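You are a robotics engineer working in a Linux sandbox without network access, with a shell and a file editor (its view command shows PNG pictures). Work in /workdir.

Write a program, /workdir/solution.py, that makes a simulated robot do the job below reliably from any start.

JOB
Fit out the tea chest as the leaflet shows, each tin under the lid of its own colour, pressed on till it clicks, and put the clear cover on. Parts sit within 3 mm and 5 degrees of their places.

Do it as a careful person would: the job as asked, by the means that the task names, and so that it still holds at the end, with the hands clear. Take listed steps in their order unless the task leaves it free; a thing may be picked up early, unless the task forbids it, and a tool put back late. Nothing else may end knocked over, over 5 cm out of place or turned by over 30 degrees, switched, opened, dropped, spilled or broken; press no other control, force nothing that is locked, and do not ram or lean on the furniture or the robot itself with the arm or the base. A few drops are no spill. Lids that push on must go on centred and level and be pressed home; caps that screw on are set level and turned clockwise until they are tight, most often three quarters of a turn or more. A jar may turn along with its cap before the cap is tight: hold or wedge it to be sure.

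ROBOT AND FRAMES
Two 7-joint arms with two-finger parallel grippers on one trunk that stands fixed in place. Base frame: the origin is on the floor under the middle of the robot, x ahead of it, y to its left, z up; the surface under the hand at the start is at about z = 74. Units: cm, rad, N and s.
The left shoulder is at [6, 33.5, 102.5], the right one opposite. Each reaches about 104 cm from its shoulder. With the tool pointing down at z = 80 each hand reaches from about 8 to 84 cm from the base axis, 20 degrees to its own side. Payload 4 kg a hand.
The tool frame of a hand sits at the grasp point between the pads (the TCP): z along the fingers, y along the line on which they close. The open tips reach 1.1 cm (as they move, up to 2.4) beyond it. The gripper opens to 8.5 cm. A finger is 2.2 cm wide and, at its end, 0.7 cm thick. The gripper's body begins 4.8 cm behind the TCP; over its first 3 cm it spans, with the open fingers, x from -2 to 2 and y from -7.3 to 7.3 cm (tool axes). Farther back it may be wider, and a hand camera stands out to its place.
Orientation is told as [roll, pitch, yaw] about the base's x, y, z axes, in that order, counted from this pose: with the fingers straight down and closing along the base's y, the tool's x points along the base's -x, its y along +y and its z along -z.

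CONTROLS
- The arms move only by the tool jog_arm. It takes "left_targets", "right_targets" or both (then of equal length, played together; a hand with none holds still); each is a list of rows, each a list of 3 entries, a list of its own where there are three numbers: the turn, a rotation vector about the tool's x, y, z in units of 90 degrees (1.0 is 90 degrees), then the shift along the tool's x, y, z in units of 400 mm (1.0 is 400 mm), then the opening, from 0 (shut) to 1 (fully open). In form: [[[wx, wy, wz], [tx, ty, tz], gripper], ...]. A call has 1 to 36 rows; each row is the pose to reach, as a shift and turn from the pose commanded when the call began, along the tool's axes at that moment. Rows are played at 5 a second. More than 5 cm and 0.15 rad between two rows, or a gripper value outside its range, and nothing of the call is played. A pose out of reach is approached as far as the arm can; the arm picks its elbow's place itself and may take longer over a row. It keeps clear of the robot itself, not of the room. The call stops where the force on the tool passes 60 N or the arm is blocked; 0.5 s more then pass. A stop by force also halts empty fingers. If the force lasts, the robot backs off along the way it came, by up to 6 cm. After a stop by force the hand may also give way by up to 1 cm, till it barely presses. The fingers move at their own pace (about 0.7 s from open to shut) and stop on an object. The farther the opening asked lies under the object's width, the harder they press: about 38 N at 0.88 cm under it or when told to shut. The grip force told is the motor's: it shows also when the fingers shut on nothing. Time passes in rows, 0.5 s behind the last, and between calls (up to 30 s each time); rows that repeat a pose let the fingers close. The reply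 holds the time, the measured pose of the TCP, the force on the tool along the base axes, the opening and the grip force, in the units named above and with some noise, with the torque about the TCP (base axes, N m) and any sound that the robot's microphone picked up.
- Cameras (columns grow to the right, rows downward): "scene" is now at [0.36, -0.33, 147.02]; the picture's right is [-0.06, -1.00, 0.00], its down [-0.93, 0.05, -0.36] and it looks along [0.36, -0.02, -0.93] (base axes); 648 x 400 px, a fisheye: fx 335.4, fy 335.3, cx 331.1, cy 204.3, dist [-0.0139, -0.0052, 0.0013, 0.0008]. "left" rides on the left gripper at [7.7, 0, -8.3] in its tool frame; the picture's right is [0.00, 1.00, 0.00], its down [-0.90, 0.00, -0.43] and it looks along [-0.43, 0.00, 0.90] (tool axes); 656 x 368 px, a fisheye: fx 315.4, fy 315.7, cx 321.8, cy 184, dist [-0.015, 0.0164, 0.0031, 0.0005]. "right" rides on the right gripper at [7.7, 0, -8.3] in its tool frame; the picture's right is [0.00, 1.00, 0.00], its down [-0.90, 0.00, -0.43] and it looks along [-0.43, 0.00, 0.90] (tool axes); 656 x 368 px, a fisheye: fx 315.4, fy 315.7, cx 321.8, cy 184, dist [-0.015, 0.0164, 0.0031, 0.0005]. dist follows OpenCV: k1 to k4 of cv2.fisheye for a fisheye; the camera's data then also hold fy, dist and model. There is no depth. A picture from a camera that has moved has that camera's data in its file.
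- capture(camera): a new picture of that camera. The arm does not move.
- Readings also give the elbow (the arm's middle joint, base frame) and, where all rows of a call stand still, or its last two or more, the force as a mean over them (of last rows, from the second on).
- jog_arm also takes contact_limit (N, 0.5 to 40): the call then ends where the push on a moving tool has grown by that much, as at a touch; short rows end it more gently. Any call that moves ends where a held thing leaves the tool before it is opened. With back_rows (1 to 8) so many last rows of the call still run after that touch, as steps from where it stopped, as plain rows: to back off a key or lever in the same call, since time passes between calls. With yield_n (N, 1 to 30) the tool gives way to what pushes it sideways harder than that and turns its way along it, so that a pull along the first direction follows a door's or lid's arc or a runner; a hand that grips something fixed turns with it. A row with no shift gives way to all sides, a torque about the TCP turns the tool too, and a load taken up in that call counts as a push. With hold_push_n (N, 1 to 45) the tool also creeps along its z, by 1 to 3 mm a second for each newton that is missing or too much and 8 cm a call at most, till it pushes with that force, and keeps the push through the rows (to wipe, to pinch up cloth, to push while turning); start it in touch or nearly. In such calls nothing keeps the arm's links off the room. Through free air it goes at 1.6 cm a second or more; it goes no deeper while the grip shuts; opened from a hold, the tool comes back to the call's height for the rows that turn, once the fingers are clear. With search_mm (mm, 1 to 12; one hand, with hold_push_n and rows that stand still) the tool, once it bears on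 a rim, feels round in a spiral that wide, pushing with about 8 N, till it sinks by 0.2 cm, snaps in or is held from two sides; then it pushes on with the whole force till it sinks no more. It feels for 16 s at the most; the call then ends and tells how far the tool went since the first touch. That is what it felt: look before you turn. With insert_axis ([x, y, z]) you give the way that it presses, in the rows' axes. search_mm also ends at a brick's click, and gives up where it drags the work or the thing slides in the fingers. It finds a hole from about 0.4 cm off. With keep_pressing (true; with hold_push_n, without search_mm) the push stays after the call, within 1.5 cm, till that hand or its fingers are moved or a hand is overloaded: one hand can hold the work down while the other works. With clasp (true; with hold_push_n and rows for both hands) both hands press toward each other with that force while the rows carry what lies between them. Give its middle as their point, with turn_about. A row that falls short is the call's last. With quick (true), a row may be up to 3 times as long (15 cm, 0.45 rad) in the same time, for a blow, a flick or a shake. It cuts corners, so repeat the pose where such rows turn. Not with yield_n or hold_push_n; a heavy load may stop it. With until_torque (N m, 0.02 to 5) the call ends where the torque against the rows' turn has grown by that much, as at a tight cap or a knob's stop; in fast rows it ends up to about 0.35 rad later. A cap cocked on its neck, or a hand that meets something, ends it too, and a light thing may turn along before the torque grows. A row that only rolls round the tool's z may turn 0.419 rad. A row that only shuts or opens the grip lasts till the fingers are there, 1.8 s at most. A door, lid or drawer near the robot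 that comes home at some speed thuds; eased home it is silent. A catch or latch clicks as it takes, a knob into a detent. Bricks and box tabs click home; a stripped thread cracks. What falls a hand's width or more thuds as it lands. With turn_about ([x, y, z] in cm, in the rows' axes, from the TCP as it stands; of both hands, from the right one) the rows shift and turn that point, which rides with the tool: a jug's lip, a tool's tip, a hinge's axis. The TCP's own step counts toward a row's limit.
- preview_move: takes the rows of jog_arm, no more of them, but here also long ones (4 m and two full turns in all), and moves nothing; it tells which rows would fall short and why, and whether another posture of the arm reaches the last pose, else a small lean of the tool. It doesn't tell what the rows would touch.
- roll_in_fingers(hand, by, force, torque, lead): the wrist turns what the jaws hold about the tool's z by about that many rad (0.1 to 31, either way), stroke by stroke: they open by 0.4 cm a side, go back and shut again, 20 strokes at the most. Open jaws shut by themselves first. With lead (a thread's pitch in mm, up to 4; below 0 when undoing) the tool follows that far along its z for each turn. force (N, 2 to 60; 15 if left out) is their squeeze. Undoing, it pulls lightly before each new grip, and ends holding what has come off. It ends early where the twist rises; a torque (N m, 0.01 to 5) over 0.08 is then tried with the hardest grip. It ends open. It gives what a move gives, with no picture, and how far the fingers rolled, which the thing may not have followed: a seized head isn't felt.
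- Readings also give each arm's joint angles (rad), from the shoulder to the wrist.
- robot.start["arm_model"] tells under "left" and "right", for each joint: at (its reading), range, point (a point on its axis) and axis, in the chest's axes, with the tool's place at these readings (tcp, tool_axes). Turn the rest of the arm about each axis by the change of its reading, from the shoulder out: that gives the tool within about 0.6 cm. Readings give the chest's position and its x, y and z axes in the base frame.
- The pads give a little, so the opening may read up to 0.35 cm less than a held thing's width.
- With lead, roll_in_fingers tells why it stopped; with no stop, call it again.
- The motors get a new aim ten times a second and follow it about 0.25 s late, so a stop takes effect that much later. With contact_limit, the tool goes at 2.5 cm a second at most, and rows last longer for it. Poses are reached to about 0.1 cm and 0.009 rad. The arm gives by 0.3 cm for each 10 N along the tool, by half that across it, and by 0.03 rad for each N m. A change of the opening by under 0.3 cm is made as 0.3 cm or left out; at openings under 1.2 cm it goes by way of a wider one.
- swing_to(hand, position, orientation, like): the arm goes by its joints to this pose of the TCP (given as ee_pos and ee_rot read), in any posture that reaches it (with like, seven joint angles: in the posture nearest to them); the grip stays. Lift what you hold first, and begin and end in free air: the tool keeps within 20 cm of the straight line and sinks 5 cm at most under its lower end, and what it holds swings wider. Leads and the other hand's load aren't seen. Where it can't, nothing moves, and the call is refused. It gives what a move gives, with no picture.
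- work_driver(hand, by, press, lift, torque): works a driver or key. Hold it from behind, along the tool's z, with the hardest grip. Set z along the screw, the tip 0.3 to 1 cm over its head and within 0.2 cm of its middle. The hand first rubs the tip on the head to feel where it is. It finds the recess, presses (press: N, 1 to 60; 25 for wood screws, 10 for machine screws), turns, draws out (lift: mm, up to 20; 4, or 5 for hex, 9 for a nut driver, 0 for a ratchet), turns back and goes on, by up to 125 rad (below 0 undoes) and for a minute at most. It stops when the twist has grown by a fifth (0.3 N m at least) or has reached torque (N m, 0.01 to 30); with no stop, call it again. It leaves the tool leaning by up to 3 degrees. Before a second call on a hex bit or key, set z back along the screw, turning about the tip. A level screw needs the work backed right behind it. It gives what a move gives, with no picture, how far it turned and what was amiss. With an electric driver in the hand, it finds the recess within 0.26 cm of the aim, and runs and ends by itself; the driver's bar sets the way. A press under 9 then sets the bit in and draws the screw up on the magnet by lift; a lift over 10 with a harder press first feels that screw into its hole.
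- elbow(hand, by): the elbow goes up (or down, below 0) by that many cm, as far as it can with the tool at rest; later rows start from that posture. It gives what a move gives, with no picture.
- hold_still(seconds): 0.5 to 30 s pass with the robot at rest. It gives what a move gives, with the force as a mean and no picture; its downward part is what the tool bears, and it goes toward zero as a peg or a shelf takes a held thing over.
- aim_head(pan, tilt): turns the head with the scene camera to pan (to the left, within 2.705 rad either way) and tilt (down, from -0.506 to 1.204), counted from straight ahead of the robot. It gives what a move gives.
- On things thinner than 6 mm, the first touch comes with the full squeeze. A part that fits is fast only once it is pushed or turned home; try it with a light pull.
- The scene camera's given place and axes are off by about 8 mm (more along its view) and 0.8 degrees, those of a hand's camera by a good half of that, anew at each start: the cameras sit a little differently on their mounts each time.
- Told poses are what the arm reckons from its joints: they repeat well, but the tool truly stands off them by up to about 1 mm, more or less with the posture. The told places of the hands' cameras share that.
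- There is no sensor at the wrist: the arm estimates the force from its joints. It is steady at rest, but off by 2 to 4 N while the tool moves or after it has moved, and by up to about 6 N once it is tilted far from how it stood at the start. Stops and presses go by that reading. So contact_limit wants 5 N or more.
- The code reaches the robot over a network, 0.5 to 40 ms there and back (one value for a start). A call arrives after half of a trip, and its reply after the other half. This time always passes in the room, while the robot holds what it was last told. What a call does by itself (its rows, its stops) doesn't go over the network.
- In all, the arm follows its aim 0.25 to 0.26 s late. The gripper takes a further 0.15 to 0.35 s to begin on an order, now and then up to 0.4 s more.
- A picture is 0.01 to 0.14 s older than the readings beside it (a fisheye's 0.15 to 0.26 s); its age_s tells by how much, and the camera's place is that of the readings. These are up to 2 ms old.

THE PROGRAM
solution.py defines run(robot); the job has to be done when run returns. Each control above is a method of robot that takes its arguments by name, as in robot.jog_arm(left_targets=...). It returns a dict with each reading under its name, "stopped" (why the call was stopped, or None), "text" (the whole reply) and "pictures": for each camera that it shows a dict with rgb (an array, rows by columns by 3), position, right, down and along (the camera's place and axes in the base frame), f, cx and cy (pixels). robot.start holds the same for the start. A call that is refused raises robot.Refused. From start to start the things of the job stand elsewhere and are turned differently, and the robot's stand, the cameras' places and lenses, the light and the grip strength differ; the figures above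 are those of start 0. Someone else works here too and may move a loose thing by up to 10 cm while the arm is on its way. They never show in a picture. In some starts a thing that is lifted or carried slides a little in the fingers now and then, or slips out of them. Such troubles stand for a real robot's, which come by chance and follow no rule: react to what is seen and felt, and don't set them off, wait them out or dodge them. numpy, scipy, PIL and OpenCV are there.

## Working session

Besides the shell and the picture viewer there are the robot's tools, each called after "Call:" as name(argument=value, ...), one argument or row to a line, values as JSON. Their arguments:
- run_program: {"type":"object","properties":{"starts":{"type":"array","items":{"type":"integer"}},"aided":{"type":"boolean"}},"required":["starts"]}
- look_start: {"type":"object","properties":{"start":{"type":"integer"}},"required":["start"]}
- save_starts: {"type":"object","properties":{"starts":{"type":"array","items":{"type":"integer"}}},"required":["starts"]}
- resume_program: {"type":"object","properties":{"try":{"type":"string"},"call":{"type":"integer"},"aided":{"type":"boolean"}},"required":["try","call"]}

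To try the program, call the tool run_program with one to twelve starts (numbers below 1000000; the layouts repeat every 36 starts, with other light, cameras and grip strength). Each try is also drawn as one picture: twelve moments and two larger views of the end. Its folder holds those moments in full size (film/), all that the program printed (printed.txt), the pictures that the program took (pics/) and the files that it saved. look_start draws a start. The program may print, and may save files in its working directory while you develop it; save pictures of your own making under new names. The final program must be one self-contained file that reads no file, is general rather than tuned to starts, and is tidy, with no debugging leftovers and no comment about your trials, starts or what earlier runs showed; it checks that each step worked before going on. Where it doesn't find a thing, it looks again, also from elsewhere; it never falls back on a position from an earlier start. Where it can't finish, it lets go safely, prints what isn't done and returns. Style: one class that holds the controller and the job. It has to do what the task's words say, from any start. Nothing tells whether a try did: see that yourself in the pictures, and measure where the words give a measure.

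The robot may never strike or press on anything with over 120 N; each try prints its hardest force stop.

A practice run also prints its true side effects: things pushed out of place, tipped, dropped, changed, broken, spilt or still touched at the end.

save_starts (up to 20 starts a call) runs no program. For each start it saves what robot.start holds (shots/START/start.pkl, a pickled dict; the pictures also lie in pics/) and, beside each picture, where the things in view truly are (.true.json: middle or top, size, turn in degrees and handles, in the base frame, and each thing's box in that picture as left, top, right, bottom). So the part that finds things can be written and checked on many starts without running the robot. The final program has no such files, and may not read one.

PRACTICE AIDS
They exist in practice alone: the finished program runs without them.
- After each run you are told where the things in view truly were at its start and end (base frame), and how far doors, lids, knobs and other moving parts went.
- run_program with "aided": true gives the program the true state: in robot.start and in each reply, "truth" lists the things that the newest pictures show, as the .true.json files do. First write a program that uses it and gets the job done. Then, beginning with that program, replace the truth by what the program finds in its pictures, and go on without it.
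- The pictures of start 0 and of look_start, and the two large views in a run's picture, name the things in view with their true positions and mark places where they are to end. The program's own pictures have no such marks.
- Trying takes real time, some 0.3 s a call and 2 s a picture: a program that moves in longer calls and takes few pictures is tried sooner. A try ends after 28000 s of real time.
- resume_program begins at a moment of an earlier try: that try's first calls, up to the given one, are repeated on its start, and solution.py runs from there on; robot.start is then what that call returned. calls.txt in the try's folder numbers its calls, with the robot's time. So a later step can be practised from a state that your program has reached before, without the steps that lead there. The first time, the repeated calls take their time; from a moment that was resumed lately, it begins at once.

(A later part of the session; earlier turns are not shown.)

```bash
cd /workdir; sed -n 1331,1760p dev/job.py; cat dev/x6.py; cat dev/mk.py; cat dev/sum.sh
```

```text
            squeeze = np.maximum.accumulate(np.maximum(0, min(room[0].min(), 0) - room.min(1)))
            reach = norm(np.abs(track[..., :2]) - SHOULDER[:2], axis=-1)
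            brink = np.maximum(0, np.abs(track - TABLE_MIDDLE)[..., :2] - TABLE_HALF + 15).sum(-1)
            costs = (2 * np.maximum(0, 4 - room) + 0.4 * np.maximum(0, np.abs(reach - 50) - 14) + brink).mean(1)
            costs += 15 * squeeze + 0.05 * lengths + 2 * np.maximum(0, 3 - lengths) - costs[0]
            yield costs.min(), way, lengths[costs.argmin()]

    def plan_shove(self, part):
        """The best hand, first pose and shift for pushing a part with the shut fingertips."""
        scenery, own = self.surroundings(part), [(part.pose, SOLIDS[part.kind])]
        points, fingers = self.apply(part.pose, self.skin(own[0][1], 0.8)[:, :3]), self.hand_points(0)
        middle = points.mean(0)
        stances = [(hand, abs(lean), self.touching(
            self.frame(yaw=self.bearing(hand, middle), pitch=-lean) @ self.frame(yaw=twist) @ TOOL_DOWN, 0))
            for hand in SIDE for lean in (-0.35, 0, 0.35, 0.7, 1.0) for twist in (PI / 2, PI, -PI / 2)]
        options = []
        for cost, way, length in sorted(self.sweeps(points, scenery), key=lambda sweep: sweep[0])[:12]:
            across = (points - middle) @ np.cross(UP, way)
            for aside, height, back in itertools.product((0, -0.4, 0.4, -0.8, 0.8), (0.1, 0.5, 0.8), (2, 3.5)):
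                lane = points[np.abs(across - aside * across.max()) < 0.9]
                level = max(lane[:, 2].min() + height * np.ptp(lane[:, 2]), TABLE + 0.15)
                lane = lane[lane[:, 2] > min(level, lane[:, 2].max() - 0.1)]
                start = self.frame(*lane[(lane @ way).argmin(), :2] - back * way[:2], level)
                shift = self.frame(*(length + back - 1) * way)
                options += [SimpleNamespace(cost=cost + 2 * abs(aside) + 2 * lean + height + 0.2 * back, hand=hand,
                                            start=start @ pose, shift=shift) for hand, lean, pose in stances]
        best = None
        for plan in sorted(options, key=lambda option: option.cost):
            if best and plan.cost > best.cost:
                break
            plan.cost += (5 * max(self.strain(plan.hand, pose) for pose in (plan.start, plan.shift @ plan.start))
                          + 3 * self.misses(part, plan.start))
            if not best or plan.cost < best.cost:
                descent = self.apply(plan.start, fingers) + np.arange(0, 7, 1.5)[:, None, None] * UP
                track = descent[0] + np.linspace(0, 1, 9)[:, None, None] * plan.shift[:3, 3]
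                room = min(self.clearance(descent, scenery + own).min(), self.clearance(track, scenery).min())
                plan.cost += 3 * max(0, 1 - room) + 20 * max(0, 0.2 - room)
                best = plan if not best or plan.cost < best.cost else best
        return best

    def shove(self, part):
        """Push a part that cannot be taken where it lies."""
        plan = self.plan_shove(part)
        hand, start = plan.hand, plan.start
        self.take_over(hand)
        self.opening[hand] = 0
        part.missed.append(start)
        if self.travel(hand, self.raised(start, 4)) and self.move(hand, start, step=0.5, contact_limit=10):
            self.move(hand, plan.shift @ start, step=0.4, contact_limit=10)
            part.pose = self.frame(*(self.tool(hand) - start)[:3, 3] * (0.8, 0.8, 0)) @ part.pose
        self.move(hand, self.within_reach(hand, self.frame(*4 * UP - 0.2 * plan.shift[:3, 3]) @ self.tool(hand)))

    def plan_passing(self, giver, part, given):
        """How and where the other hand takes over a part that is held by the given grasp, to stand it up."""
        taker = "left" if giver == "right" else "right"
        obstacles = [(given.pose, self.hand_solids(given.width + 1) + HAND_BODY)]
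        grasps = [grasp for grasp in self.pinches(part) if grasp.upright]
        width, poses = grasps[0].width, np.array([grasp.pose for grasp in grasps])
        points = np.r_[self.hand_points(width), self.skin(self.hand_solids(width + 2.4) + HAND_BODY, 3)[:, :3]]
        costs = 4 * np.maximum(0, 1.5 - self.room(poses, points, obstacles)[0]) + 3 * (1 + poses[:, 2, 2])
        costs += 10 * np.maximum(0, poses[:, :3, 2] @ given.pose[:3, 2] - 0.1) + [g.cost for g in grasps]
        options = []
        for k in np.argsort(costs)[:16]:
            tools = {giver: given.pose, taker: poses[k]}
            apart = (tools["right"] - tools["left"])[:3, 2]
            facing = np.eye(4)
            facing[:3, :3] = Rotation.align_vectors([(0, 1, 0)], [apart])[0].as_matrix()
            hull = np.vstack([self.apply(tool, points[::4]) for tool in tools.values()])
            for x, pitch in itertools.product((44, 56), CIRCLE):
                pose = self.frame(x, 0, 0, 0, pitch) @ facing
                pose = self.raised(pose, CLEAR + 1 - self.apply(pose, hull)[:, 2].min())
                cost = costs[k] + 0.1 * (pose[2, 3] - CLEAR)
                for hand, tool in tools.items():
                    cost += (5 * self.strain(hand, pose @ tool) + 0.3 * abs(self.twist(hand, pose @ tool) - PI)
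                             + 3 * max(0, (pose @ tool)[2, 2] + 0.3))
                options.append(SimpleNamespace(cost=cost, hand=taker, pick=pose @ poses[k], grasp=grasps[k],
                                               opening=width + 2.4, pose=pose))
        return min(options, key=lambda option: option.cost)

    def hand_over(self, giver, part, plan):
        """Pass the part to the other hand; gives the hand that has it afterwards."""
        if not self.travel(giver, plan.pose @ inv(part.grip)) or not self.holds(giver):
            return giver
        part.pose, opening = self.tool(giver) @ part.grip, part.grasp.width + 1.6
        if not self.grab(part, plan, plan.pick @ self.frame(z=-9)):
            part.pose = None
            self.park(plan.hand)
            return giver
        self.held[giver] = None
        self.set_opening(giver, opening)
        self.move(giver, self.tool(giver) @ self.frame(z=-9), step=1.0)
        self.park(giver)
        return plan.hand

    def recover(self, part):
        """Find a part that may lie anyhow; unless it is in its place or stands on the table, stand it there."""
        self.find_fallen(part)
        middle = self.middle(part)
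        at_home = inv(self.chest.pose @ part.home) @ part.pose
        lined_up = abs(at_home[0, 0]) if part.kind in ("short", "cover") else at_home[0, 0]
        if (norm(self.apply(at_home, middle) - middle) < 0.6 and at_home[2, 2] > 0.98
                and (part.kind in ROUND or lined_up > 0.98) and part.kind != "lid" and part.doubt != "wrong"):
            part.pose = self.chest.pose @ part.home @ self.frame(*at_home[:2, 3], 0, self.figures(at_home)[3])
            part.stage = "done" if part.doubt == "unseen" else "placed"
            return
        if part.pose[2, 2] > 0.999 and part.pose[2, 3] < TABLE + 0.1 and len(part.missed) % 3 < 2:
            part.pose = self.frame(*part.pose[:2, 3], TABLE, self.figures(part.pose)[3])
            part.stage = "ready"
            return
        plan = self.plan_fetch(part) if len(part.missed) % 3 < 2 else None
        if not plan:
            self.shove(part)
            return
        hand = plan.hand
        self.take_over(hand)
        if self.pick(part, plan, plan.pick @ self.frame(z=-5)):
            if plan.passing:
                hand = self.hand_over(hand, part, plan.passing)
            if self.holds(hand):
                self.put_down(hand)
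            self.park(hand)

    # ---------------------------------------------------------------- putting in place

    def measure_grip(self, view, part):
        """Find how far the part has sunk or tipped in the fingers; gives whether it was seen."""
        held = view.tool @ part.grip
        tips = self.apply(view.tool, (self.tip(part.grasp.width) - 0.5) * UP)
        pivot = inv(held) @ self.frame(*tips, self.yaw(view.tool))
        best, most = held, 0.5
        for sunk in (0,) if part is self.scoop else (0, 0.5, 1.0):
            pose, share, _ = self.fit([view], part, self.raised(held, -sunk),
                                      (0.015, 0.2, 0.15, 0, 0.01, 0), (10, 6, 4, 4), pivot)
            if share > most:
                best, most = pose, share + 0.15
        part.grip[[0, 2]] = (inv(view.tool) @ best)[[0, 2]]
        return most > 0.5

    def measure_chest(self, views):
        """Refine the chest's pose; gives whether the pictures show it where it was."""
        pose, share = self.fit_level(views, self.chest, self.chest.pose, (4, 3, 2.5, 2))
        if share > 0.5:
            self.note(self.chest, pose)
        return share > 0.5

    def line_up(self, hand, part):
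        """Hold the part over its place and measure both; gives the pose to bring it to, or None."""
        def effort(home):
            pose = self.chest.pose @ home @ inv(part.grip)
            twist = self.twist(hand, pose)
            return self.reach_cost(hand, pose, 5) + 0.15 * (abs(twist - now) + abs(twist - PI))

        now = self.twist(hand, self.tool(hand))
        home, chest_seen = min(self.homes(part), key=effort), False
        for attempt in range(4):
            hover = self.raised(self.chest.pose @ home @ inv(part.grip), DEPTH[part.kind] + 2.5 + 1.5 * attempt)
            if part.kind in ("lid", "cover"):
                hover = self.raised(hover, 1.0) @ self.frame(x=-3.0 if part.kind == "lid" else 5.0)
            self.travel(hand, self.within_reach(hand, hover))
            if not self.holds(hand):
                break
            view = self.look(hand)
            seen = part.kind in HALF_LENGTH or self.measure_grip(view, part)
            chest_seen = self.measure_chest([self.past_load(view)]) or chest_seen
            target = self.chest.pose @ home
            if part.kind == "lid" and chest_seen:
                tin = self.tins[part.colour]
                pose, share = self.fit_level([view], tin, tin.pose)
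                tin.pose, seen = (pose, seen) if share > SEEN else (tin.pose, False)
                target[:2, 3] = tin.pose[:2, 3]
            if not chest_seen:
                chest_seen = self.find_anywhere(hand, self.chest)
            elif seen or attempt > 1 and part.jams:
                return target
        part.jams += self.held[hand] is not None
        return None

    def lower(self, hand, part, target, depth):
        """Bring the held part straight down to the target; gives by how much it stays above it.

        A divider goes to and fro along its length wherever it has slots to enter.
        """
        def tool(height, shift=0.0):
            return self.raised(target @ self.frame(shift), height) @ inv(part.grip)

        sway = min(0.1 + 0.05 * part.jams, 0.2)
        poses = [tool(depth + (1.6 if part.kind in HALF_LENGTH else 0.6))]
        if not self.move(hand, poses[0], step=1.2, rest=1):
            return np.inf
        for entry in ENTRIES.get(part.kind, ()):
            poses += self.line(poses[-1], tool(entry + 0.1), 0.4)
            poses += [tool(entry + 0.1 - 0.06 * k, sway * np.sin(k * PI / 4)) for k in range(1, 13)]
        poses += self.line(poses[-1], tool(-0.03 if part is self.scoop else -0.3), 0.4)
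        self.jog(hand, poses[1:], contact_limit=8)
        return self.tool(hand)[2, 3] - tool(0)[2, 3]

    def touching(self, pose, point):
        """The tool's pose, shifted so that the lowest of the shut fingertips is at this point."""
        tips = self.apply(pose, self.hand_points(0))
        return self.frame(*point - tips[tips[:, 2] < tips[:, 2].min() + 0.15].mean(0)) @ pose

    def press(self, hand, lid):
        """Press a lid home with the shut fingertips; gives whether it clicked or will sink no further.

        The push slants toward the shoulder, since the arm gives outward under it.
        """
        touch = self.touching(self.tool(hand), self.apply(lid.pose, 1.3 * UP))
        outward = self.to_wrist(hand, touch)[:2] / norm(self.to_wrist(hand, touch)[:2])
        self.set_opening(hand, 0)
        self.move(hand, self.raised(touch, 0.4), step=1.0, rest=1)
        self.move(hand, self.frame(*-0.9 * outward, -4.9) @ touch, step=0.155, contact_limit=38)
        home = self.clicked or self.state["stopped"] and abs(self.tool(hand)[2, 3] - touch[2, 3]) < 0.25
        self.move(hand, self.raised(touch, 4), step=1.0)
        return bool(home)

    def place(self, hand, part):
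        """Carry the part to the chest and put it in; if it jams, take it out again."""
        target = self.line_up(hand, part)
        if target is None:
            return
        self.clicked = False
        short = self.lower(hand, part, target, DEPTH[part.kind])
        if not self.holds(hand):
            return
        if short > JAMMED[part.kind]:
            self.move(hand, self.raised(target @ inv(part.grip), DEPTH[part.kind] + 6), step=1.0)
            part.jams += 1
            if part.jams % 2 == 0:
                part.stage = "astray"
            return
        self.release(hand, self.chest.pose @ part.home if part is self.scoop else target)
        part.fast = part.kind == "lid" and (self.press(hand, part) or self.press(hand, part))
        part.stage = "placed" if part.fast or part.kind != "lid" else "astray"

    # ---------------------------------------------------------------- checking

    def offset(self, views, part):
        """Measure a part in the chest: how far it is off its place, level and upward; None if it is not seen."""
        pose, share = max((self.fit_level(views, part, part.pose @ self.frame(*stray), (6, 4, 3, 2), rise=0.3)
                           for stray in STRAYS.get(part.kind, [()])), key=lambda fit: fit[1])
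        if share < SEEN:
            return None
        x, y, z, yaw, _, _ = self.figures(inv(self.chest.pose @ part.home) @ pose)
        part.pose = self.raised(pose, -z)
        if part.fast:
            self.tins[part.colour].pose = self.raised(part.pose, -LID_SEAT)
        return max(np.hypot(x, y), 0 if part.kind in ROUND else 3.4 * abs(np.sin(yaw))), z

    def find_caught(self, views, divider):
        """Measure a divider that is over its place but has caught on an edge; gives whether it is so."""
        home, half = self.chest.pose @ divider.home, HALF_LENGTH[divider.kind]
        guesses = [home @ self.frame(z=z + half * abs(pitch), pitch=pitch)
                   for z in (0, 1.7) for pitch in (0, 0.1, -0.1, 0.26, -0.26)]
        pose, share, _ = max((self.fit(views, divider, guess, (0.5, 0.2, 0.3, 0.02, 0.03, 0), (6, 4, 3, 2))
                              for guess in guesses), key=lambda fit: fit[1])
        if share > 0.6:
            divider.pose = pose
        return share > 0.6

    def adjust(self, part):
        """Set a tin, or a lid with its tin, right where it stands in the chest."""
        hand, pose = part.hand, part.pose
        plan = SimpleNamespace(hand=hand, pick=pose @ part.grasp.pose, grasp=part.grasp,
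                               opening=part.grasp.width + 1.0)
        if self.grab(part, plan):
            pose[:3, 3] = (self.chest.pose @ part.home)[:3, 3]
            self.move(hand, self.raised(self.tool(hand), 0.6))
            self.lower(hand, part, pose, 0)
            self.release(hand, pose)

    def nudge(self, scoop):
        """Push the scoop to its place with an edge of the shut fingertips, dipped into its bowl."""
        def effort(hand, pose):
            room = self.clearance(self.apply(push @ pose, self.hand_points(0)), self.scenery(scoop)).min()
            return (self.reach_cost(hand, pose, 4) + 0.15 * abs(self.twist(hand, pose) - PI)
                    + 10 * max(0, -room) + 0.5 * (hand != scoop.hand))

        target = self.chest.pose @ scoop.home
        way = (target - scoop.pose)[:3, 3]
        push = self.frame(*way * (1 + BOWL_PLAY / norm(way)))
        dips = [self.touching(scoop.pose @ self.frame(roll=0.35 * s) @ self.frame(yaw=turn) @ TOOL_DOWN,
                              self.apply(scoop.pose, (3.55, -0.41 * s, 1.85)))
                for s in (-1, 1) for turn in (-PI / 2, PI / 2)]
        hand, dip = min(itertools.product(SIDE, dips), key=lambda option: effort(*option))
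        self.take_over(hand)
        scoop.hand, self.opening[hand] = hand, 0
        self.travel(hand, self.raised(dip, 3))
        if self.move(hand, dip, step=0.4, contact_limit=8):
            self.move(hand, push @ dip, step=0.15, contact_limit=8)
            scoop.pose = target
        self.move(hand, self.raised(dip, 4), step=1.0)

    def check(self, part):
        """See from two sides that a part sits in its place, and set it right if it is only shifted."""
        self.take_over(part.hand)
        movable = part.kind in ROUND or part is self.scoop
        doubt = "unseen"
        for attempt in range(5):
            views = [self.look_at(part.hand, part, 19 + attempt, aside) for aside in (-5, 5)]
            if not self.measure_chest(views):
                self.find_anywhere(part.hand, self.chest)
                continue
            offset = self.offset(views, part)
            if offset is None:
                continue
            shift, rise = offset
            seated = rise < SEATED or part.fast
            if seated and shift < (0.17 if movable and attempt < 3 else 0.3):
                part.stage = "done"
                return
            doubt = "wrong"
            if seated and movable and attempt < 4:
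                (self.nudge if part is self.scoop else self.adjust)(part)
        if part.kind in HALF_LENGTH and self.find_caught(views, part):
            part.stage = "ready"
        elif not part.fast:
            part.stage, part.doubt = "astray", doubt

    def inspect(self):
        """See that nothing in the chest was pushed off its place by what came after it."""
        views = self.survey(self.scoop.hand, self.apply(self.chest.pose, 4 * UP), 23, 6)
        chest_seen = self.measure_chest(views)
        for part in (*self.lids.values(), self.scoop):
            offset = self.offset(views, part) if chest_seen else None
            part.stage = "done" if offset and offset[0] < 0.22 and offset[1] < SEATED else "placed"
        for part in (*self.lids.values(), self.scoop):
            self.install(part)

    # ---------------------------------------------------------------- the job

    def bring(self, part):
        """Take an upright part to its place; if it does not get there, set it down on the table."""
        plan = self.approach(part)
        if plan and self.pick(part, plan):
            if part.grasp.direct:
                self.place(plan.hand, part)
            if self.holds(plan.hand):
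                self.put_down(plan.hand)
        elif len(part.missed) % 3 == 2 and not part.racked:
            part.stage = "astray"

    def stand_down(self):
        """Set down whatever is held and take both hands out of the way."""
        for hand in sorted(SIDE, key=lambda hand: self.held[hand] is not None):
            try:
                if self.holds(hand):
                    self.put_down(hand)
                self.park(hand)
            except self.robot.Refused as trouble:
                print(f"The {hand} arm stays where it is:", trouble)

    def install(self, part):
        """Get a part into its place, going on from wherever it ends up if it slips or jams."""
        for _ in range(20):
            try:
                if part.stage == "astray":
                    self.recover(part)
                elif part.stage == "ready":
                    self.bring(part)
                if part.stage == "placed":
                    self.check(part)
            except self.robot.Refused:
                self.stand_down()
            if part.stage in ("placed", "done"):
                return
            if any(self.held.values()):
                break
        raise RuntimeError(f"the {part.name} could not be put in its place")

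    def take_stock(self):
        missing = self.overview([self.leaflet, self.chest, self.rack, *self.parts[4:]])
        if missing:
            raise RuntimeError("not found: " + ", ".join(t.name for t in missing))
        for hand in ("right", "left"):
            self.calibrate(hand)
        self.find("left", self.leaflet)

    def run(self):
        try:
            self.take_stock()
            for part in self.parts[:-1]:
                self.install(part)
            self.inspect()
            self.install(self.cover)
        except (RuntimeError, self.robot.Refused) as trouble:
            print("Stopped:", trouble)
        self.stand_down()
        left = [part.name for part in self.parts if part.stage != "done"]
        print("Not done: " + ", ".join(left) if left else "The tea chest is fitted out.")


def run(robot):
    TeaChestJob(robot).run()

class Debug(Debug):
    def run(self):
        part = self.dividers[3]; hand = "left"
        target = self.chest.pose @ part.home
        def tool(height, shift=0.0):
            return self.raised(target @ self.frame(shift), height) @ inv(part.grip)
        for rep in range(3):
            h = self.tool(hand)[2, 3] - tool(0)[2, 3]
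            print("height", h, self.state["left_wrist_torque"])
            if h < 0.2: break
            n = int((h + 0.4) / 0.04)
            self.jog(hand, [tool(h - 0.04 * k, 0.2 * np.sin(k * PI / 4)) for k in range(1, n + 1)], contact_limit=22)
            self.look(hand)
            print([t for t in self.robot.truth if t["name"] in ("long divider", "tea chest")])
        self.release(hand, target)
        self.look(hand)
        print([t for t in self.robot.truth if t["name"] in ("long divider", "tea chest")])
#!/usr/bin/env python3
# mk.py clean | dbg [only=a,b] [resume=RUN:CALL]
import sys,pickle,base64
src=open('/workdir/dev/job.py').read()
if sys.argv[1]!='clean':
    hook=open('/workdir/dev/hook.py').read()
    for a in sys.argv[2:]:
        k,v=a.split('=')
        if k=='only': hook=hook.replace('ONLY = None',f'ONLY = {v.split(",")!r}')
        if k=='resume':
            run,n=v.split(':')
            L=[b for b in pickle.load(open(f'/workdir/runs/{run}/log.pkl','rb')) if (d:=pickle.loads(b))['tag'] and d['n']==int(n)]
            hook=hook.replace('RESUME = None',f'RESUME = {base64.b64encode(L[0]).decode()!r}')
        if k=='extra': hook+=open(v).read()
    src+=hook
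open('/workdir/solution.py','w').write(src)
compile(src,'solution.py','exec'); print('ok',len(src.split('\n')))
#!/bin/bash
# short digest of a run's log: odd events only
for d in "$@"; do echo "#### $d"; python3 - "$d" <<'P'
import sys,re
L=open(f'/workdir/runs/{sys.argv[1]}/log.txt').read().split('\n')
cur='stock'; n={}; offs={}
for l in L:
    if l.startswith('==='): cur=l[4:]; n[cur]=dict(look=0,find=0,pd=0,adj=0); offs[cur]=[]
    elif cur in n:
        if '] look' in l: n[cur]['look']+=1
        if 'find>' in l or '(look_at)' in l and False: n[cur]['find']+=1
        if 'put_down>move' in l: n[cur]['pd']+=1
        if l.startswith('    offset'): m=re.search(r' (None|[\d.,+e-]+) \(',l); offs[cur].append(m.group(1).replace('0.','.'))
    if l.startswith(('LOST','Stopped','Trace','   FOUND','   FETCH','   SHOVE','   MISSED','The l','The r')): print('  ',l.strip()[:130])
    if '!!' in l and 'held thing left' not in l and 'contact_limit' not in l and 'hold_push' not in l and 'heard' not in l.split('!!')[1][:8]: print('     ',l.split(' L ')[0].split(' R ')[0].strip(),l.split('!!')[1][:110])
    m=re.search(r'grip .* (True|False) change \((\S+) (\S+) (\S+) \| (\S+) (\S+) (\S+)\)',l)
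    if m and (m.group(1)=='False' or max(abs(float(m.group(i))) for i in (2,3,4))>0.25 or abs(float(m.group(6)))>2): print('  ',cur,'::',l.strip())
print('  '+'; '.join(f"{k.split(' (')[0].replace(' divider','')}@{k.split('call ')[1][:-1]} L{v['look']}{' PD%d'%v['pd'] if v['pd'] else ''} {'/'.join(o.split(',')[0] for o in offs[k])}" for k,v in n.items() if v['look']>4 or k.startswith('insp')))
P
done
```

```bash
cd /workdir; cat dev/hook.py; cat dev/ed.py; cat dev/x5.py; ls runs | tail -30
```

```text
# ======================= DEBUG HOOK (dev only) =======================
import pickle, sys, time, base64, traceback
np.set_printoptions(precision=2, suppress=True, linewidth=200)
RESUME = None
ONLY = None
KEEP = ("mount", "held", "opening", "aim", "chest", "rack", "leaflet", "dividers", "tins", "lids", "scoop", "cover", "parts")


class Tap:
    def __init__(s, robot):
        s._r = robot; s.n = 0; s.start = robot.start; s.Refused = robot.Refused; s.truth = robot.start.get("truth"); s.t = 0

    def __getattr__(s, name):
        f = getattr(s._r, name)
        def call(**kw):
            s.n += 1
            try:
                r = f(**kw)
            except s.Refused as e:
                print(f"Traceback REFUSED {name} call {s.n}: {str(e)[:150]}"); raise
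            if r.get("truth"): s.truth = r["truth"]
            s.t = r.get("time_s", s.t)
            if name == "swing_to": print(f"Traceback SWING call {s.n}")
            if name not in ("capture", "preview_move"):
                hand = s.hand = "left" if "left_targets" in kw else "right" if "right_targets" in kw else kw.get("hand", s.__dict__.get("hand"))
                extra = {k: v for k, v in kw.items() if not k.endswith("_targets")}
                odd = [l for l in r["text"].split("\n") if not l.startswith(("time_s", "left_", "right_", "chest ", "head pan", "left joints allow", "right joints allow"))]
                who = [fr.name for fr in traceback.extract_stack() if fr.name not in ("call", "run", "jog", "<module>")][-2:]
                line = f"  [{s.n}] t{s.t:.0f} {'>'.join(who)} {name if name != 'jog_arm' else len(kw[hand + '_targets'])} {extra or ''}"
                if hand:
                    line += f" {hand[0].upper()} {np.array(r[hand + '_ee_pos'])} {np.round(r[hand + '_ee_rot'], 3).tolist()} F{r[hand + '_wrist_force']} w{r[hand + '_width']} g{r[hand + '_finger_force']}"
                print(line + ("  !! " + " | ".join(odd).split("; the commanded")[0].replace("the force on the tool changed by as much as was asked", "touch") + "".join(" | " + o for o in odd[1:] if o.startswith("heard")) if odd else ""))
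            return r
        return call


def fig(J, p):
    f = J.figures(p)
    return f"({f[0]:.2f} {f[1]:.2f} {f[2]:.2f} | {np.degrees(f[3]):.1f} {np.degrees(f[4]):.1f} {np.degrees(f[5]):.1f})"


class Debug(TeaChestJob):
    def __init__(self, robot):
        super().__init__(Tap(robot))
        self.log = []
        if RESUME:
            d = pickle.loads(base64.b64decode(RESUME))
            self.robot.n = d["n"]
            self.__dict__.update(d["job"])
            if "left_ee_pos" not in self.state:
                self.state = d["state"]
            self.resumed = True
            self.clicked = False
            for p in self.parts:
                p.__dict__.setdefault("fast", False); p.__dict__.setdefault("missed", [])

    def snapshot(self, tag, **more):
        job = {k: v for k, v in self.__dict__.items() if k not in ("robot", "state", "log", "resumed")}
        state = {k: v for k, v in self.state.items() if k not in ("pictures", "arm_model")}
        self.log.append(pickle.dumps(dict(n=self.robot.n, tag=tag, job=job, state=state, truth=self.robot.truth, **more)))

    def look(self, camera):
        v = super().look(camera)
        who = [fr.name for fr in traceback.extract_stack() if fr.name not in ("run", "look", "<module>")][-1]
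        print(f"  [{self.robot.n}] look {camera} ({who})")
        self.snapshot("look", camera=camera, who=who, lens={k: x for k, x in v.lens.items() if k != "rgb"})
        return v

    def true_of(self, th):
        n = {"chest": "tea chest", "scoop": "tea scoop", "cover": "clear chest cover", "tin": f"{th.colour} tea tin", "lid": f"{th.colour} tin lid", "long": "long divider", "short": "short divider"}.get(th.kind)
        return [t for t in self.robot.truth or [] if t["name"] == n]

    def versus(self, th, pose):
        c = self.true_of(th)
        if not c: return ""
        h = max(s[6] for s in SOLIDS[th.kind])
        mid = self.apply(pose, (0, 0, h / 2))
        t = min(c, key=lambda t: norm(mid - t["centre"]))
        dy = (np.degrees(self.figures(pose)[3]) - t["yaw"] - (90 if th.kind == "scoop" else 0) + 90) % 180 - 90
        return f" err{mid - t['centre']}" + ("" if th.colour else f" {dy:.1f}deg") + (f" truetilt {t['tilt']}" if t.get("tilt") else "")

    def search(self, view, thing, *a, **k):
        r = super().search(view, thing, *a, **k)
        print(f"    search {thing.name} {r[1]:.2f} {fig(self, r[0])}{self.versus(thing, r[0])}")
        return r

    def fit(self, views, thing, *a, **k):
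        r = super().fit(views, thing, *a, **k)
        self.last_fit = None
        print(f"    fit {thing.name} {r[1]:.2f} {fig(self, r[0])}{self.versus(thing, r[0])}" + (f" shift {fig(self, r[2])}" if len(views) > 1 else ""))
        return r

    def plan(self, part):
        r = super().plan(part)
        print(f"    plan {part.name} {r.hand} cost {r.cost:.1f} pick {fig(self, r.pick @ TOOL_DOWN)}")
        return r

    def offset(self, views, part):
        r = super().offset(views, part)
        print(f"    offset {part.name} {'%.2f,%+.2f' % r if r else None} {fig(self, inv(self.chest.pose) @ part.pose)}")
        return r

    def holds(self, hand):
        part = self.held[hand]
        r = super().holds(hand)
        if part and not r: print(f"LOST {part.name} call {self.robot.n} at {fig(self, self.tool(hand))}")
        return r

    def measure_grip(self, view, part):
        old = part.grip
        r = super().measure_grip(view, part)
        d = self.figures(inv(old) @ part.grip)
        print(f"    grip {part.name} {r} change {fig(self, inv(old) @ part.grip)}")
        return r

    def search_fallen(self, views, part, *a):
        r = super().search_fallen(views, part, *a)
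        print(f"    search_fallen {part.name} {r[1]:.2f} {fig(self, r[0])}{self.versus(part, r[0])}")
        return r

    def survey(self, hand, point, *a):
        self.dropped = (self.current.name, [p is self.current for p in self.parts].index(True), point) if hasattr(self, "current") else None
        if self.dropped is None: del self.dropped
        return super().survey(hand, point, *a)

    def find_fallen(self, part):
        super().find_fallen(part)
        print(f"   FOUND {part.name} call {self.robot.n} tilt {np.degrees(np.arccos(np.clip(part.pose[2, 2], -1, 1))):.0f} {fig(self, part.pose)}{self.versus(part, part.pose)}")

    def plan_fetch(self, part):
        self.snapshot("fetch", part=part.name)
        p = super().plan_fetch(part)
        if p: print(f"   FETCH {p.hand} cost {p.cost:.1f} w{p.grasp.width} o{p.opening:.1f} g{p.grasp.cost:.1f} z{p.pick[:3, 2]}" + (f" pass {p.passing.cost:.1f}" if p.passing else ""))
        return p

    def plan_shove(self, part):
        self.snapshot("shove", part=part.name)
        p = super().plan_shove(part)
        print(f"   SHOVE {p.hand} cost {p.cost:.1f} from {p.start[:3, 3]} z{p.start[:3, 2]} by {p.shift[:2, 3]}")
        return p

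    def grab(self, part, plan, start=None):
        r = super().grab(part, plan, start)
        if not r: print(f"   MISSED {part.name} call {self.robot.n}")
        return r

    def install(self, part):
        self.current = part
        if part.stage == 'done': return
        print(f"=== {part.name} (call {self.robot.n})")
        self.snapshot("install", part=part.name)
        if part.stage == 'done' or ONLY and not any(o in part.name for o in ONLY): return
        return super().install(part)

    def inspect(self):
        print(f"=== inspect (call {self.robot.n})")
        self.snapshot("install", part="inspect")
        if not ONLY or "inspect" in ONLY: super().inspect()

    def take_stock(self):
        if not RESUME: super().take_stock()


def run(robot):
    import io
    out, sys.stdout = sys.stdout, io.StringIO()
    job = Debug(robot)
    t0 = time.process_time()
    try:
        job.run()
    except Exception:
        traceback.print_exc(file=sys.stdout)
    print("calls", job.robot.n, "cpu", round(time.process_time() - t0), "robot time", job.robot.t)
    pickle.dump(job.log, open("log.pkl", "wb"))
    text, sys.stdout = sys.stdout.getvalue(), out
    open("log.txt", "w").write(text)
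    print("\n".join(l for l in text.split("\n") if l and not l.startswith((" ", "===", "LOST"))) [-300:])
s=open('/workdir/dev/job.py').read()
def rep(a,b,n=1):
    global s
    assert s.count(a)==n,(a,s.count(a)); s=s.replace(a,b)
def between(a,b,new):
    global s
    assert s.count(a)==1,(a,s.count(a))
    i=s.index(a); j=s.index(b,i); s=s[:i]+new+s[j:]
def save():
    compile(s,'job.py','exec'); open('/workdir/dev/job.py','w').write(s)

class Debug(Debug):
    """let parts go on the way to the chest, to practise the recovery"""
    CHANCE = 0.6
    def jog(self, hand, poses, **options):
        part = self.held[hand]
        names = [fr.name for fr in traceback.extract_stack()]
        if part and "line_up" in names and "travel" in names and not hasattr(part, "let_go"):
            part.let_go = True
            rng = np.random.default_rng(int(time.time() * 1000))
            if rng.random() < self.CHANCE:
                poses = list(poses)
                k = int(rng.integers(0, max(1, len(poses) - 5)) * rng.choice([0.4, 1]))
                back, rows = inv(self.tool(hand)), []
                for i, p in enumerate(poses[:k + 4]):
                    step = back @ p
                    rows.append([(Rotation.from_matrix(step[:3, :3]).as_rotvec() / (PI / 2)).tolist(), (step[:3, 3] / 40).tolist(),
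                                 float((self.opening[hand] if i < k else part.grasp.width + 0.8) / 8.5)])
                try:
                    self.state = self.robot.jog_arm(**{hand + "_targets": rows})
                    self.opening[hand] = part.grasp.width + 0.8
                    return False
                except self.robot.Refused:
                    pass
        return super().jog(hand, poses, **options)

    def install(self, part):
        try:
            super().install(part)
        except RuntimeError as e:
            print("Stopped", e)
            if part.kind in HALF_LENGTH: raise
            part.pose = None
            if part.kind == "tin": self.lids[part.colour].stage = "done"
021_start4
022_start5
023_start36
023_start39
023_start42
023_start43
023_start44
023_start45
023_start46
023_start47
024_start12
024_start13
024_start14
024_start37
024_start38
024_start40
024_start41
024_start44
025_start15
025_start16
025_start17
025_start18
025_start19
025_start20
025_start21
025_start22
025_start23
025_start41
026_start41
027_start41
```

```bash
cd /workdir
for r in runs/023* runs/024* runs/025*; do echo $r; awk '/^=== /{c=$2" "$3} /place>lower/{ if (c ~ /divider/) print "   ", c, $0}' $r/log.txt | sed -E 's/t[0-9]+ place>lower//; s/\{.contact_limit.: 8\}//' | cut -c1-210 | grep long; done; sed -n '/=== long/,/look/p' runs/025_start41/log.txt | head -5; grep -n -A14 '\[82\]' runs/025_start41/log.txt | cut -c1-250; cat runs/027_start41/log.txt | cut -c1-330
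```

```text
runs/023_start36
    long divider   [86]  35  L [50.34  3.58 78.96] [0.002, 0.0, -1.374] F[-0.7, 0.0, 4.3] w0.49 g31.1
runs/023_start39
    long divider   [85]  35  L [58.18  5.27 79.51] [0.002, 0.0, -1.663] F[-0.5, 1.5, 0.8] w0.49 g24.6  !! stopped in row 35 (left hand): touch
runs/023_start42
    long divider   [120]  35  R [57.26  4.14 79.02] [0.004, -0.003, -1.501] F[-1.3, -0.4, 2.6] w0.48 g39.2
runs/023_start43
    long divider   [86]  35  L [50.49  3.03 79.11] [-0.002, 0.002, 3.035] F[-6.7, 2.1, 6.0] w0.48 g41.3
runs/023_start44
runs/023_start45
    long divider   [84]  35  L [62.    2.13 79.05] [0.0, -0.002, -1.611] F[-1.0, -0.3, 5.0] w0.47 g37.0
runs/023_start46
    long divider   [88]  35  L [42.66 -3.59 79.09] [-0.004, 0.0, 3.096] F[0.6, 1.3, 3.3] w0.48 g29.4
runs/023_start47
    long divider   [85]  35  L [ 45.99 -11.76  79.  ] [0.004, -0.005, -3.129] F[-1.6, 0.7, 4.9] w0.47 g28.3
runs/024_start12
    long divider   [85]  35  L [56.06  5.63 79.08] [0.002, 0.002, -1.478] F[-1.1, 0.4, 5.6] w0.49 g37.4
runs/024_start13
    long divider   [86]  35  L [52.89  2.09 78.99] [0.005, 0.004, 3.035] F[-0.8, 0.3, 6.7] w0.47 g29.2
runs/024_start14
    long divider   [86]  35  L [46.56 -1.98 79.1 ] [0.002, 0.002, -3.138] F[-1.2, 2.3, 5.3] w0.48 g27.2
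runs/024_start37
    long divider   [85]  35  L [43.62 -7.56 79.13] [0.005, -0.002, -2.861] F[0.2, -0.4, 2.6] w0.48 g31.9
runs/024_start38
    long divider   [85]  35  L [56.78  3.4  79.09] [0.003, 0.002, -1.59] F[-0.8, 1.1, 4.9] w0.49 g34.9
runs/024_start40
    long divider   [126]  35  L [62.46 -1.11 79.12] [0.002, -0.003, 1.569] F[0.4, 1.5, 0.9] w0.47 g26.9  !! stopped in row 35 (left hand): touch
runs/024_start41
runs/024_start44
    long divider   [87]  35  L [57.54  3.75 79.1 ] [0.002, -0.002, -1.572] F[-1.7, 0.4, 4.5] w0.49 g39.2
runs/025_start15
    long divider   [85]  35  L [57.23  2.22 78.96] [0.002, 0.0, -1.572] F[-0.1, 1.2, 3.8] w0.48 g33.5
runs/025_start16
    long divider   [84]  35  L [59.1   3.76 79.06] [-0.001, -0.005, 1.543] F[-0.8, 1.7, 4.0] w0.48 g41.4
runs/025_start17
    long divider   [85]  35  L [57.17 -5.81 79.03] [-0.003, 0.0, 1.616] F[-0.2, 1.2, 3.0] w0.47 g37.3
runs/025_start18
    long divider   [85]  35  L [57.58  3.91 79.07] [0.005, -0.002, -1.573] F[-0.1, 1.1, 6.2] w0.48 g25.6
runs/025_start19
    long divider   [85]  35  L [58.18 15.61 79.04] [0.002, 0.0, -1.543] F[-1.5, 0.4, 4.2] w0.48 g27.6
runs/025_start20
    long divider   [86]  35  L [48.63  8.98 79.06] [-0.005, -0.003, 3.102] F[-2.4, 0.2, 6.6] w0.48 g25.3
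runs/025_start21
    long divider   [86]  35  L [42.64 11.01 79.03] [-0.003, 0.002, 1.335] F[0.4, -0.6, 6.1] w0.49 g27.1
runs/025_start22
    long divider   [85]  35  L [57.49  8.88 79.34] [-0.007, 0.005, -1.576] F[0.2, -0.6, 1.7] w0.47 g23.8  !! stopped in row 35 (left hand): touch
runs/025_start23
    long divider   [85]  35  L [57.47  3.84 79.41] [-0.002, 0.002, -1.571] F[0.4, 0.2, 1.3] w0.47 g24.2  !! stopped in row 35 (left hand): touch
runs/025_start41
    long divider   [84]  35  L [57.66  4.02 79.83] [0.0, -0.012, -1.562] F[-0.9, -1.2, 0.0] w0.48 g31.8  !! stopped in row 35 (left hand): touch
=== long divider (call 74)
    plan long divider left cost 1.1 pick (75.03 32.04 80.14 | -90.2 -0.0 0.0)
  [75] t150 approach>travel 18  L [75.24 30.8  89.87] [0.002, 0.3, -1.574] F[-3.0, -1.6, -1.1] w8.52 g0.0
  [76] look left (approach)
181:  [82] look left (line_up)
182-    fit chest 0.96 (57.53 2.08 74.00 | -90.1 -0.0 0.0) err[0.03 0.08 0.  ] -0.1deg
183-    fit chest 0.96 (57.53 2.08 74.00 | -90.1 -0.0 0.0) err[0.03 0.08 0.  ] -0.1deg
184-  [83] t163 lower>move 2  L [57.45  3.97 84.07] [0.0, 0.004, -1.574] F[-2.1, 0.0, -0.4] w0.48 g32.7
185-  [84] t170 place>lower 35 {'contact_limit': 8} L [57.66  4.02 79.83] [0.0, -0.012, -1.562] F[-0.9, -1.2, 0.0] w0.48 g31.8  !! stopped in row 35 (left hand): touch
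186-  [85] t172 release>set_opening 2  L [57.66  4.01 79.83] [0.0, -0.003, -1.57] F[-1.8, -0.5, -0.5] w1.48 g0.0
187-  [86] t173 release>move 3  L [57.56  4.02 83.36] [0.002, -0.003, -1.572] F[-2.0, -1.0, 0.3] w1.48 g0.0
188-  [87] t174 look_at>travel 6  L [52.77  2.36 86.8 ] [0.003, 0.298, -1.567] F[-3.6, -2.9, 0.5] w8.52 g0.0
189-  [88] look left (look_at)
190-  [89] t176 look_at>travel 6  L [62.73  2.43 86.65] [-0.004, 0.3, -1.571] F[-1.9, -2.1, 1.7] w8.52 g0.0
191-  [90] look left (look_at)
192-    fit chest 0.99 (57.53 2.00 74.00 | -90.0 -0.0 0.0) err[0.03 0.   0.  ] 0.0deg shift (0.00 0.00 0.00 | 0.0 -0.0 0.0)
193-    fit chest 0.98 (57.53 2.00 74.00 | -90.0 -0.0 0.0) err[0.03 0.   0.  ] 0.0deg shift (0.00 0.00 0.00 | 0.0 -0.0 0.0)
194-    fit long divider 0.51 (57.51 3.81 75.08 | -90.9 -0.0 0.0) err[-0.09 -0.09 -0.52] -0.9deg truetilt 5 shift (0.00 0.00 0.00 | 0.0 -0.0 0.0)
195-    fit long divider 0.36 (57.52 3.80 75.10 | -91.0 -0.0 0.0) err[-0.08 -0.1  -0.5 ] -1.0deg truetilt 5 shift (0.00 0.00 0.00 | 0.0 -0.0 0.0)
height 0.7900352687033347 [-0.09, -0.07, 0.16]
  [83] t176 _run_module_as_main>_run_code 29 {'contact_limit': 22} L [57.4   3.77 78.91] [0.003, 0.019, -1.578] F[-1.4, -2.4, 4.9] w0.48 g31.9
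  [84] look left (_run_code)
[{'name': 'tea chest', 'centre': [57.5, 2.0, 76.1], 'size': [27.3, 16.1, 4.2], 'yaw': -90.0, 'tilt': 0, 'foot_top_z': [74.0, 78.2]}, {'name': 'long divider', 'centre': [57.4, 3.8, 76.4], 'size': [20.6, 0.5, 3.4], 'yaw': -90.0, 'tilt': 0, 'foot_top_z': [74.7, 78.1]}]
height -0.12996473129666697 [0.51, -0.08, 0.17]
  [85] t178 release>set_opening 2  L [57.39  3.79 78.96] [0.004, 0.019, -1.576] F[-2.5, -1.4, -0.5] w1.48 g0.0
  [86] t179 release>move 3  L [57.38  4.04 82.22] [0.003, 0.01, -1.576] F[-1.7, -0.7, -0.3] w1.48 g0.1
  [87] look left (_run_code)
[{'name': 'tea chest', 'centre': [57.5, 2.0, 76.1], 'size': [27.3, 16.1, 4.2], 'yaw': -90.0, 'tilt': 0, 'foot_top_z': [74.0, 78.2]}, {'name': 'long divider', 'centre': [57.4, 3.7, 76.4], 'size': [20.6, 0.5, 3.4], 'yaw': -90.0, 'tilt': 0, 'foot_top_z': [74.7, 78.1]}]
calls 87 cpu 0 robot time 179.4
```

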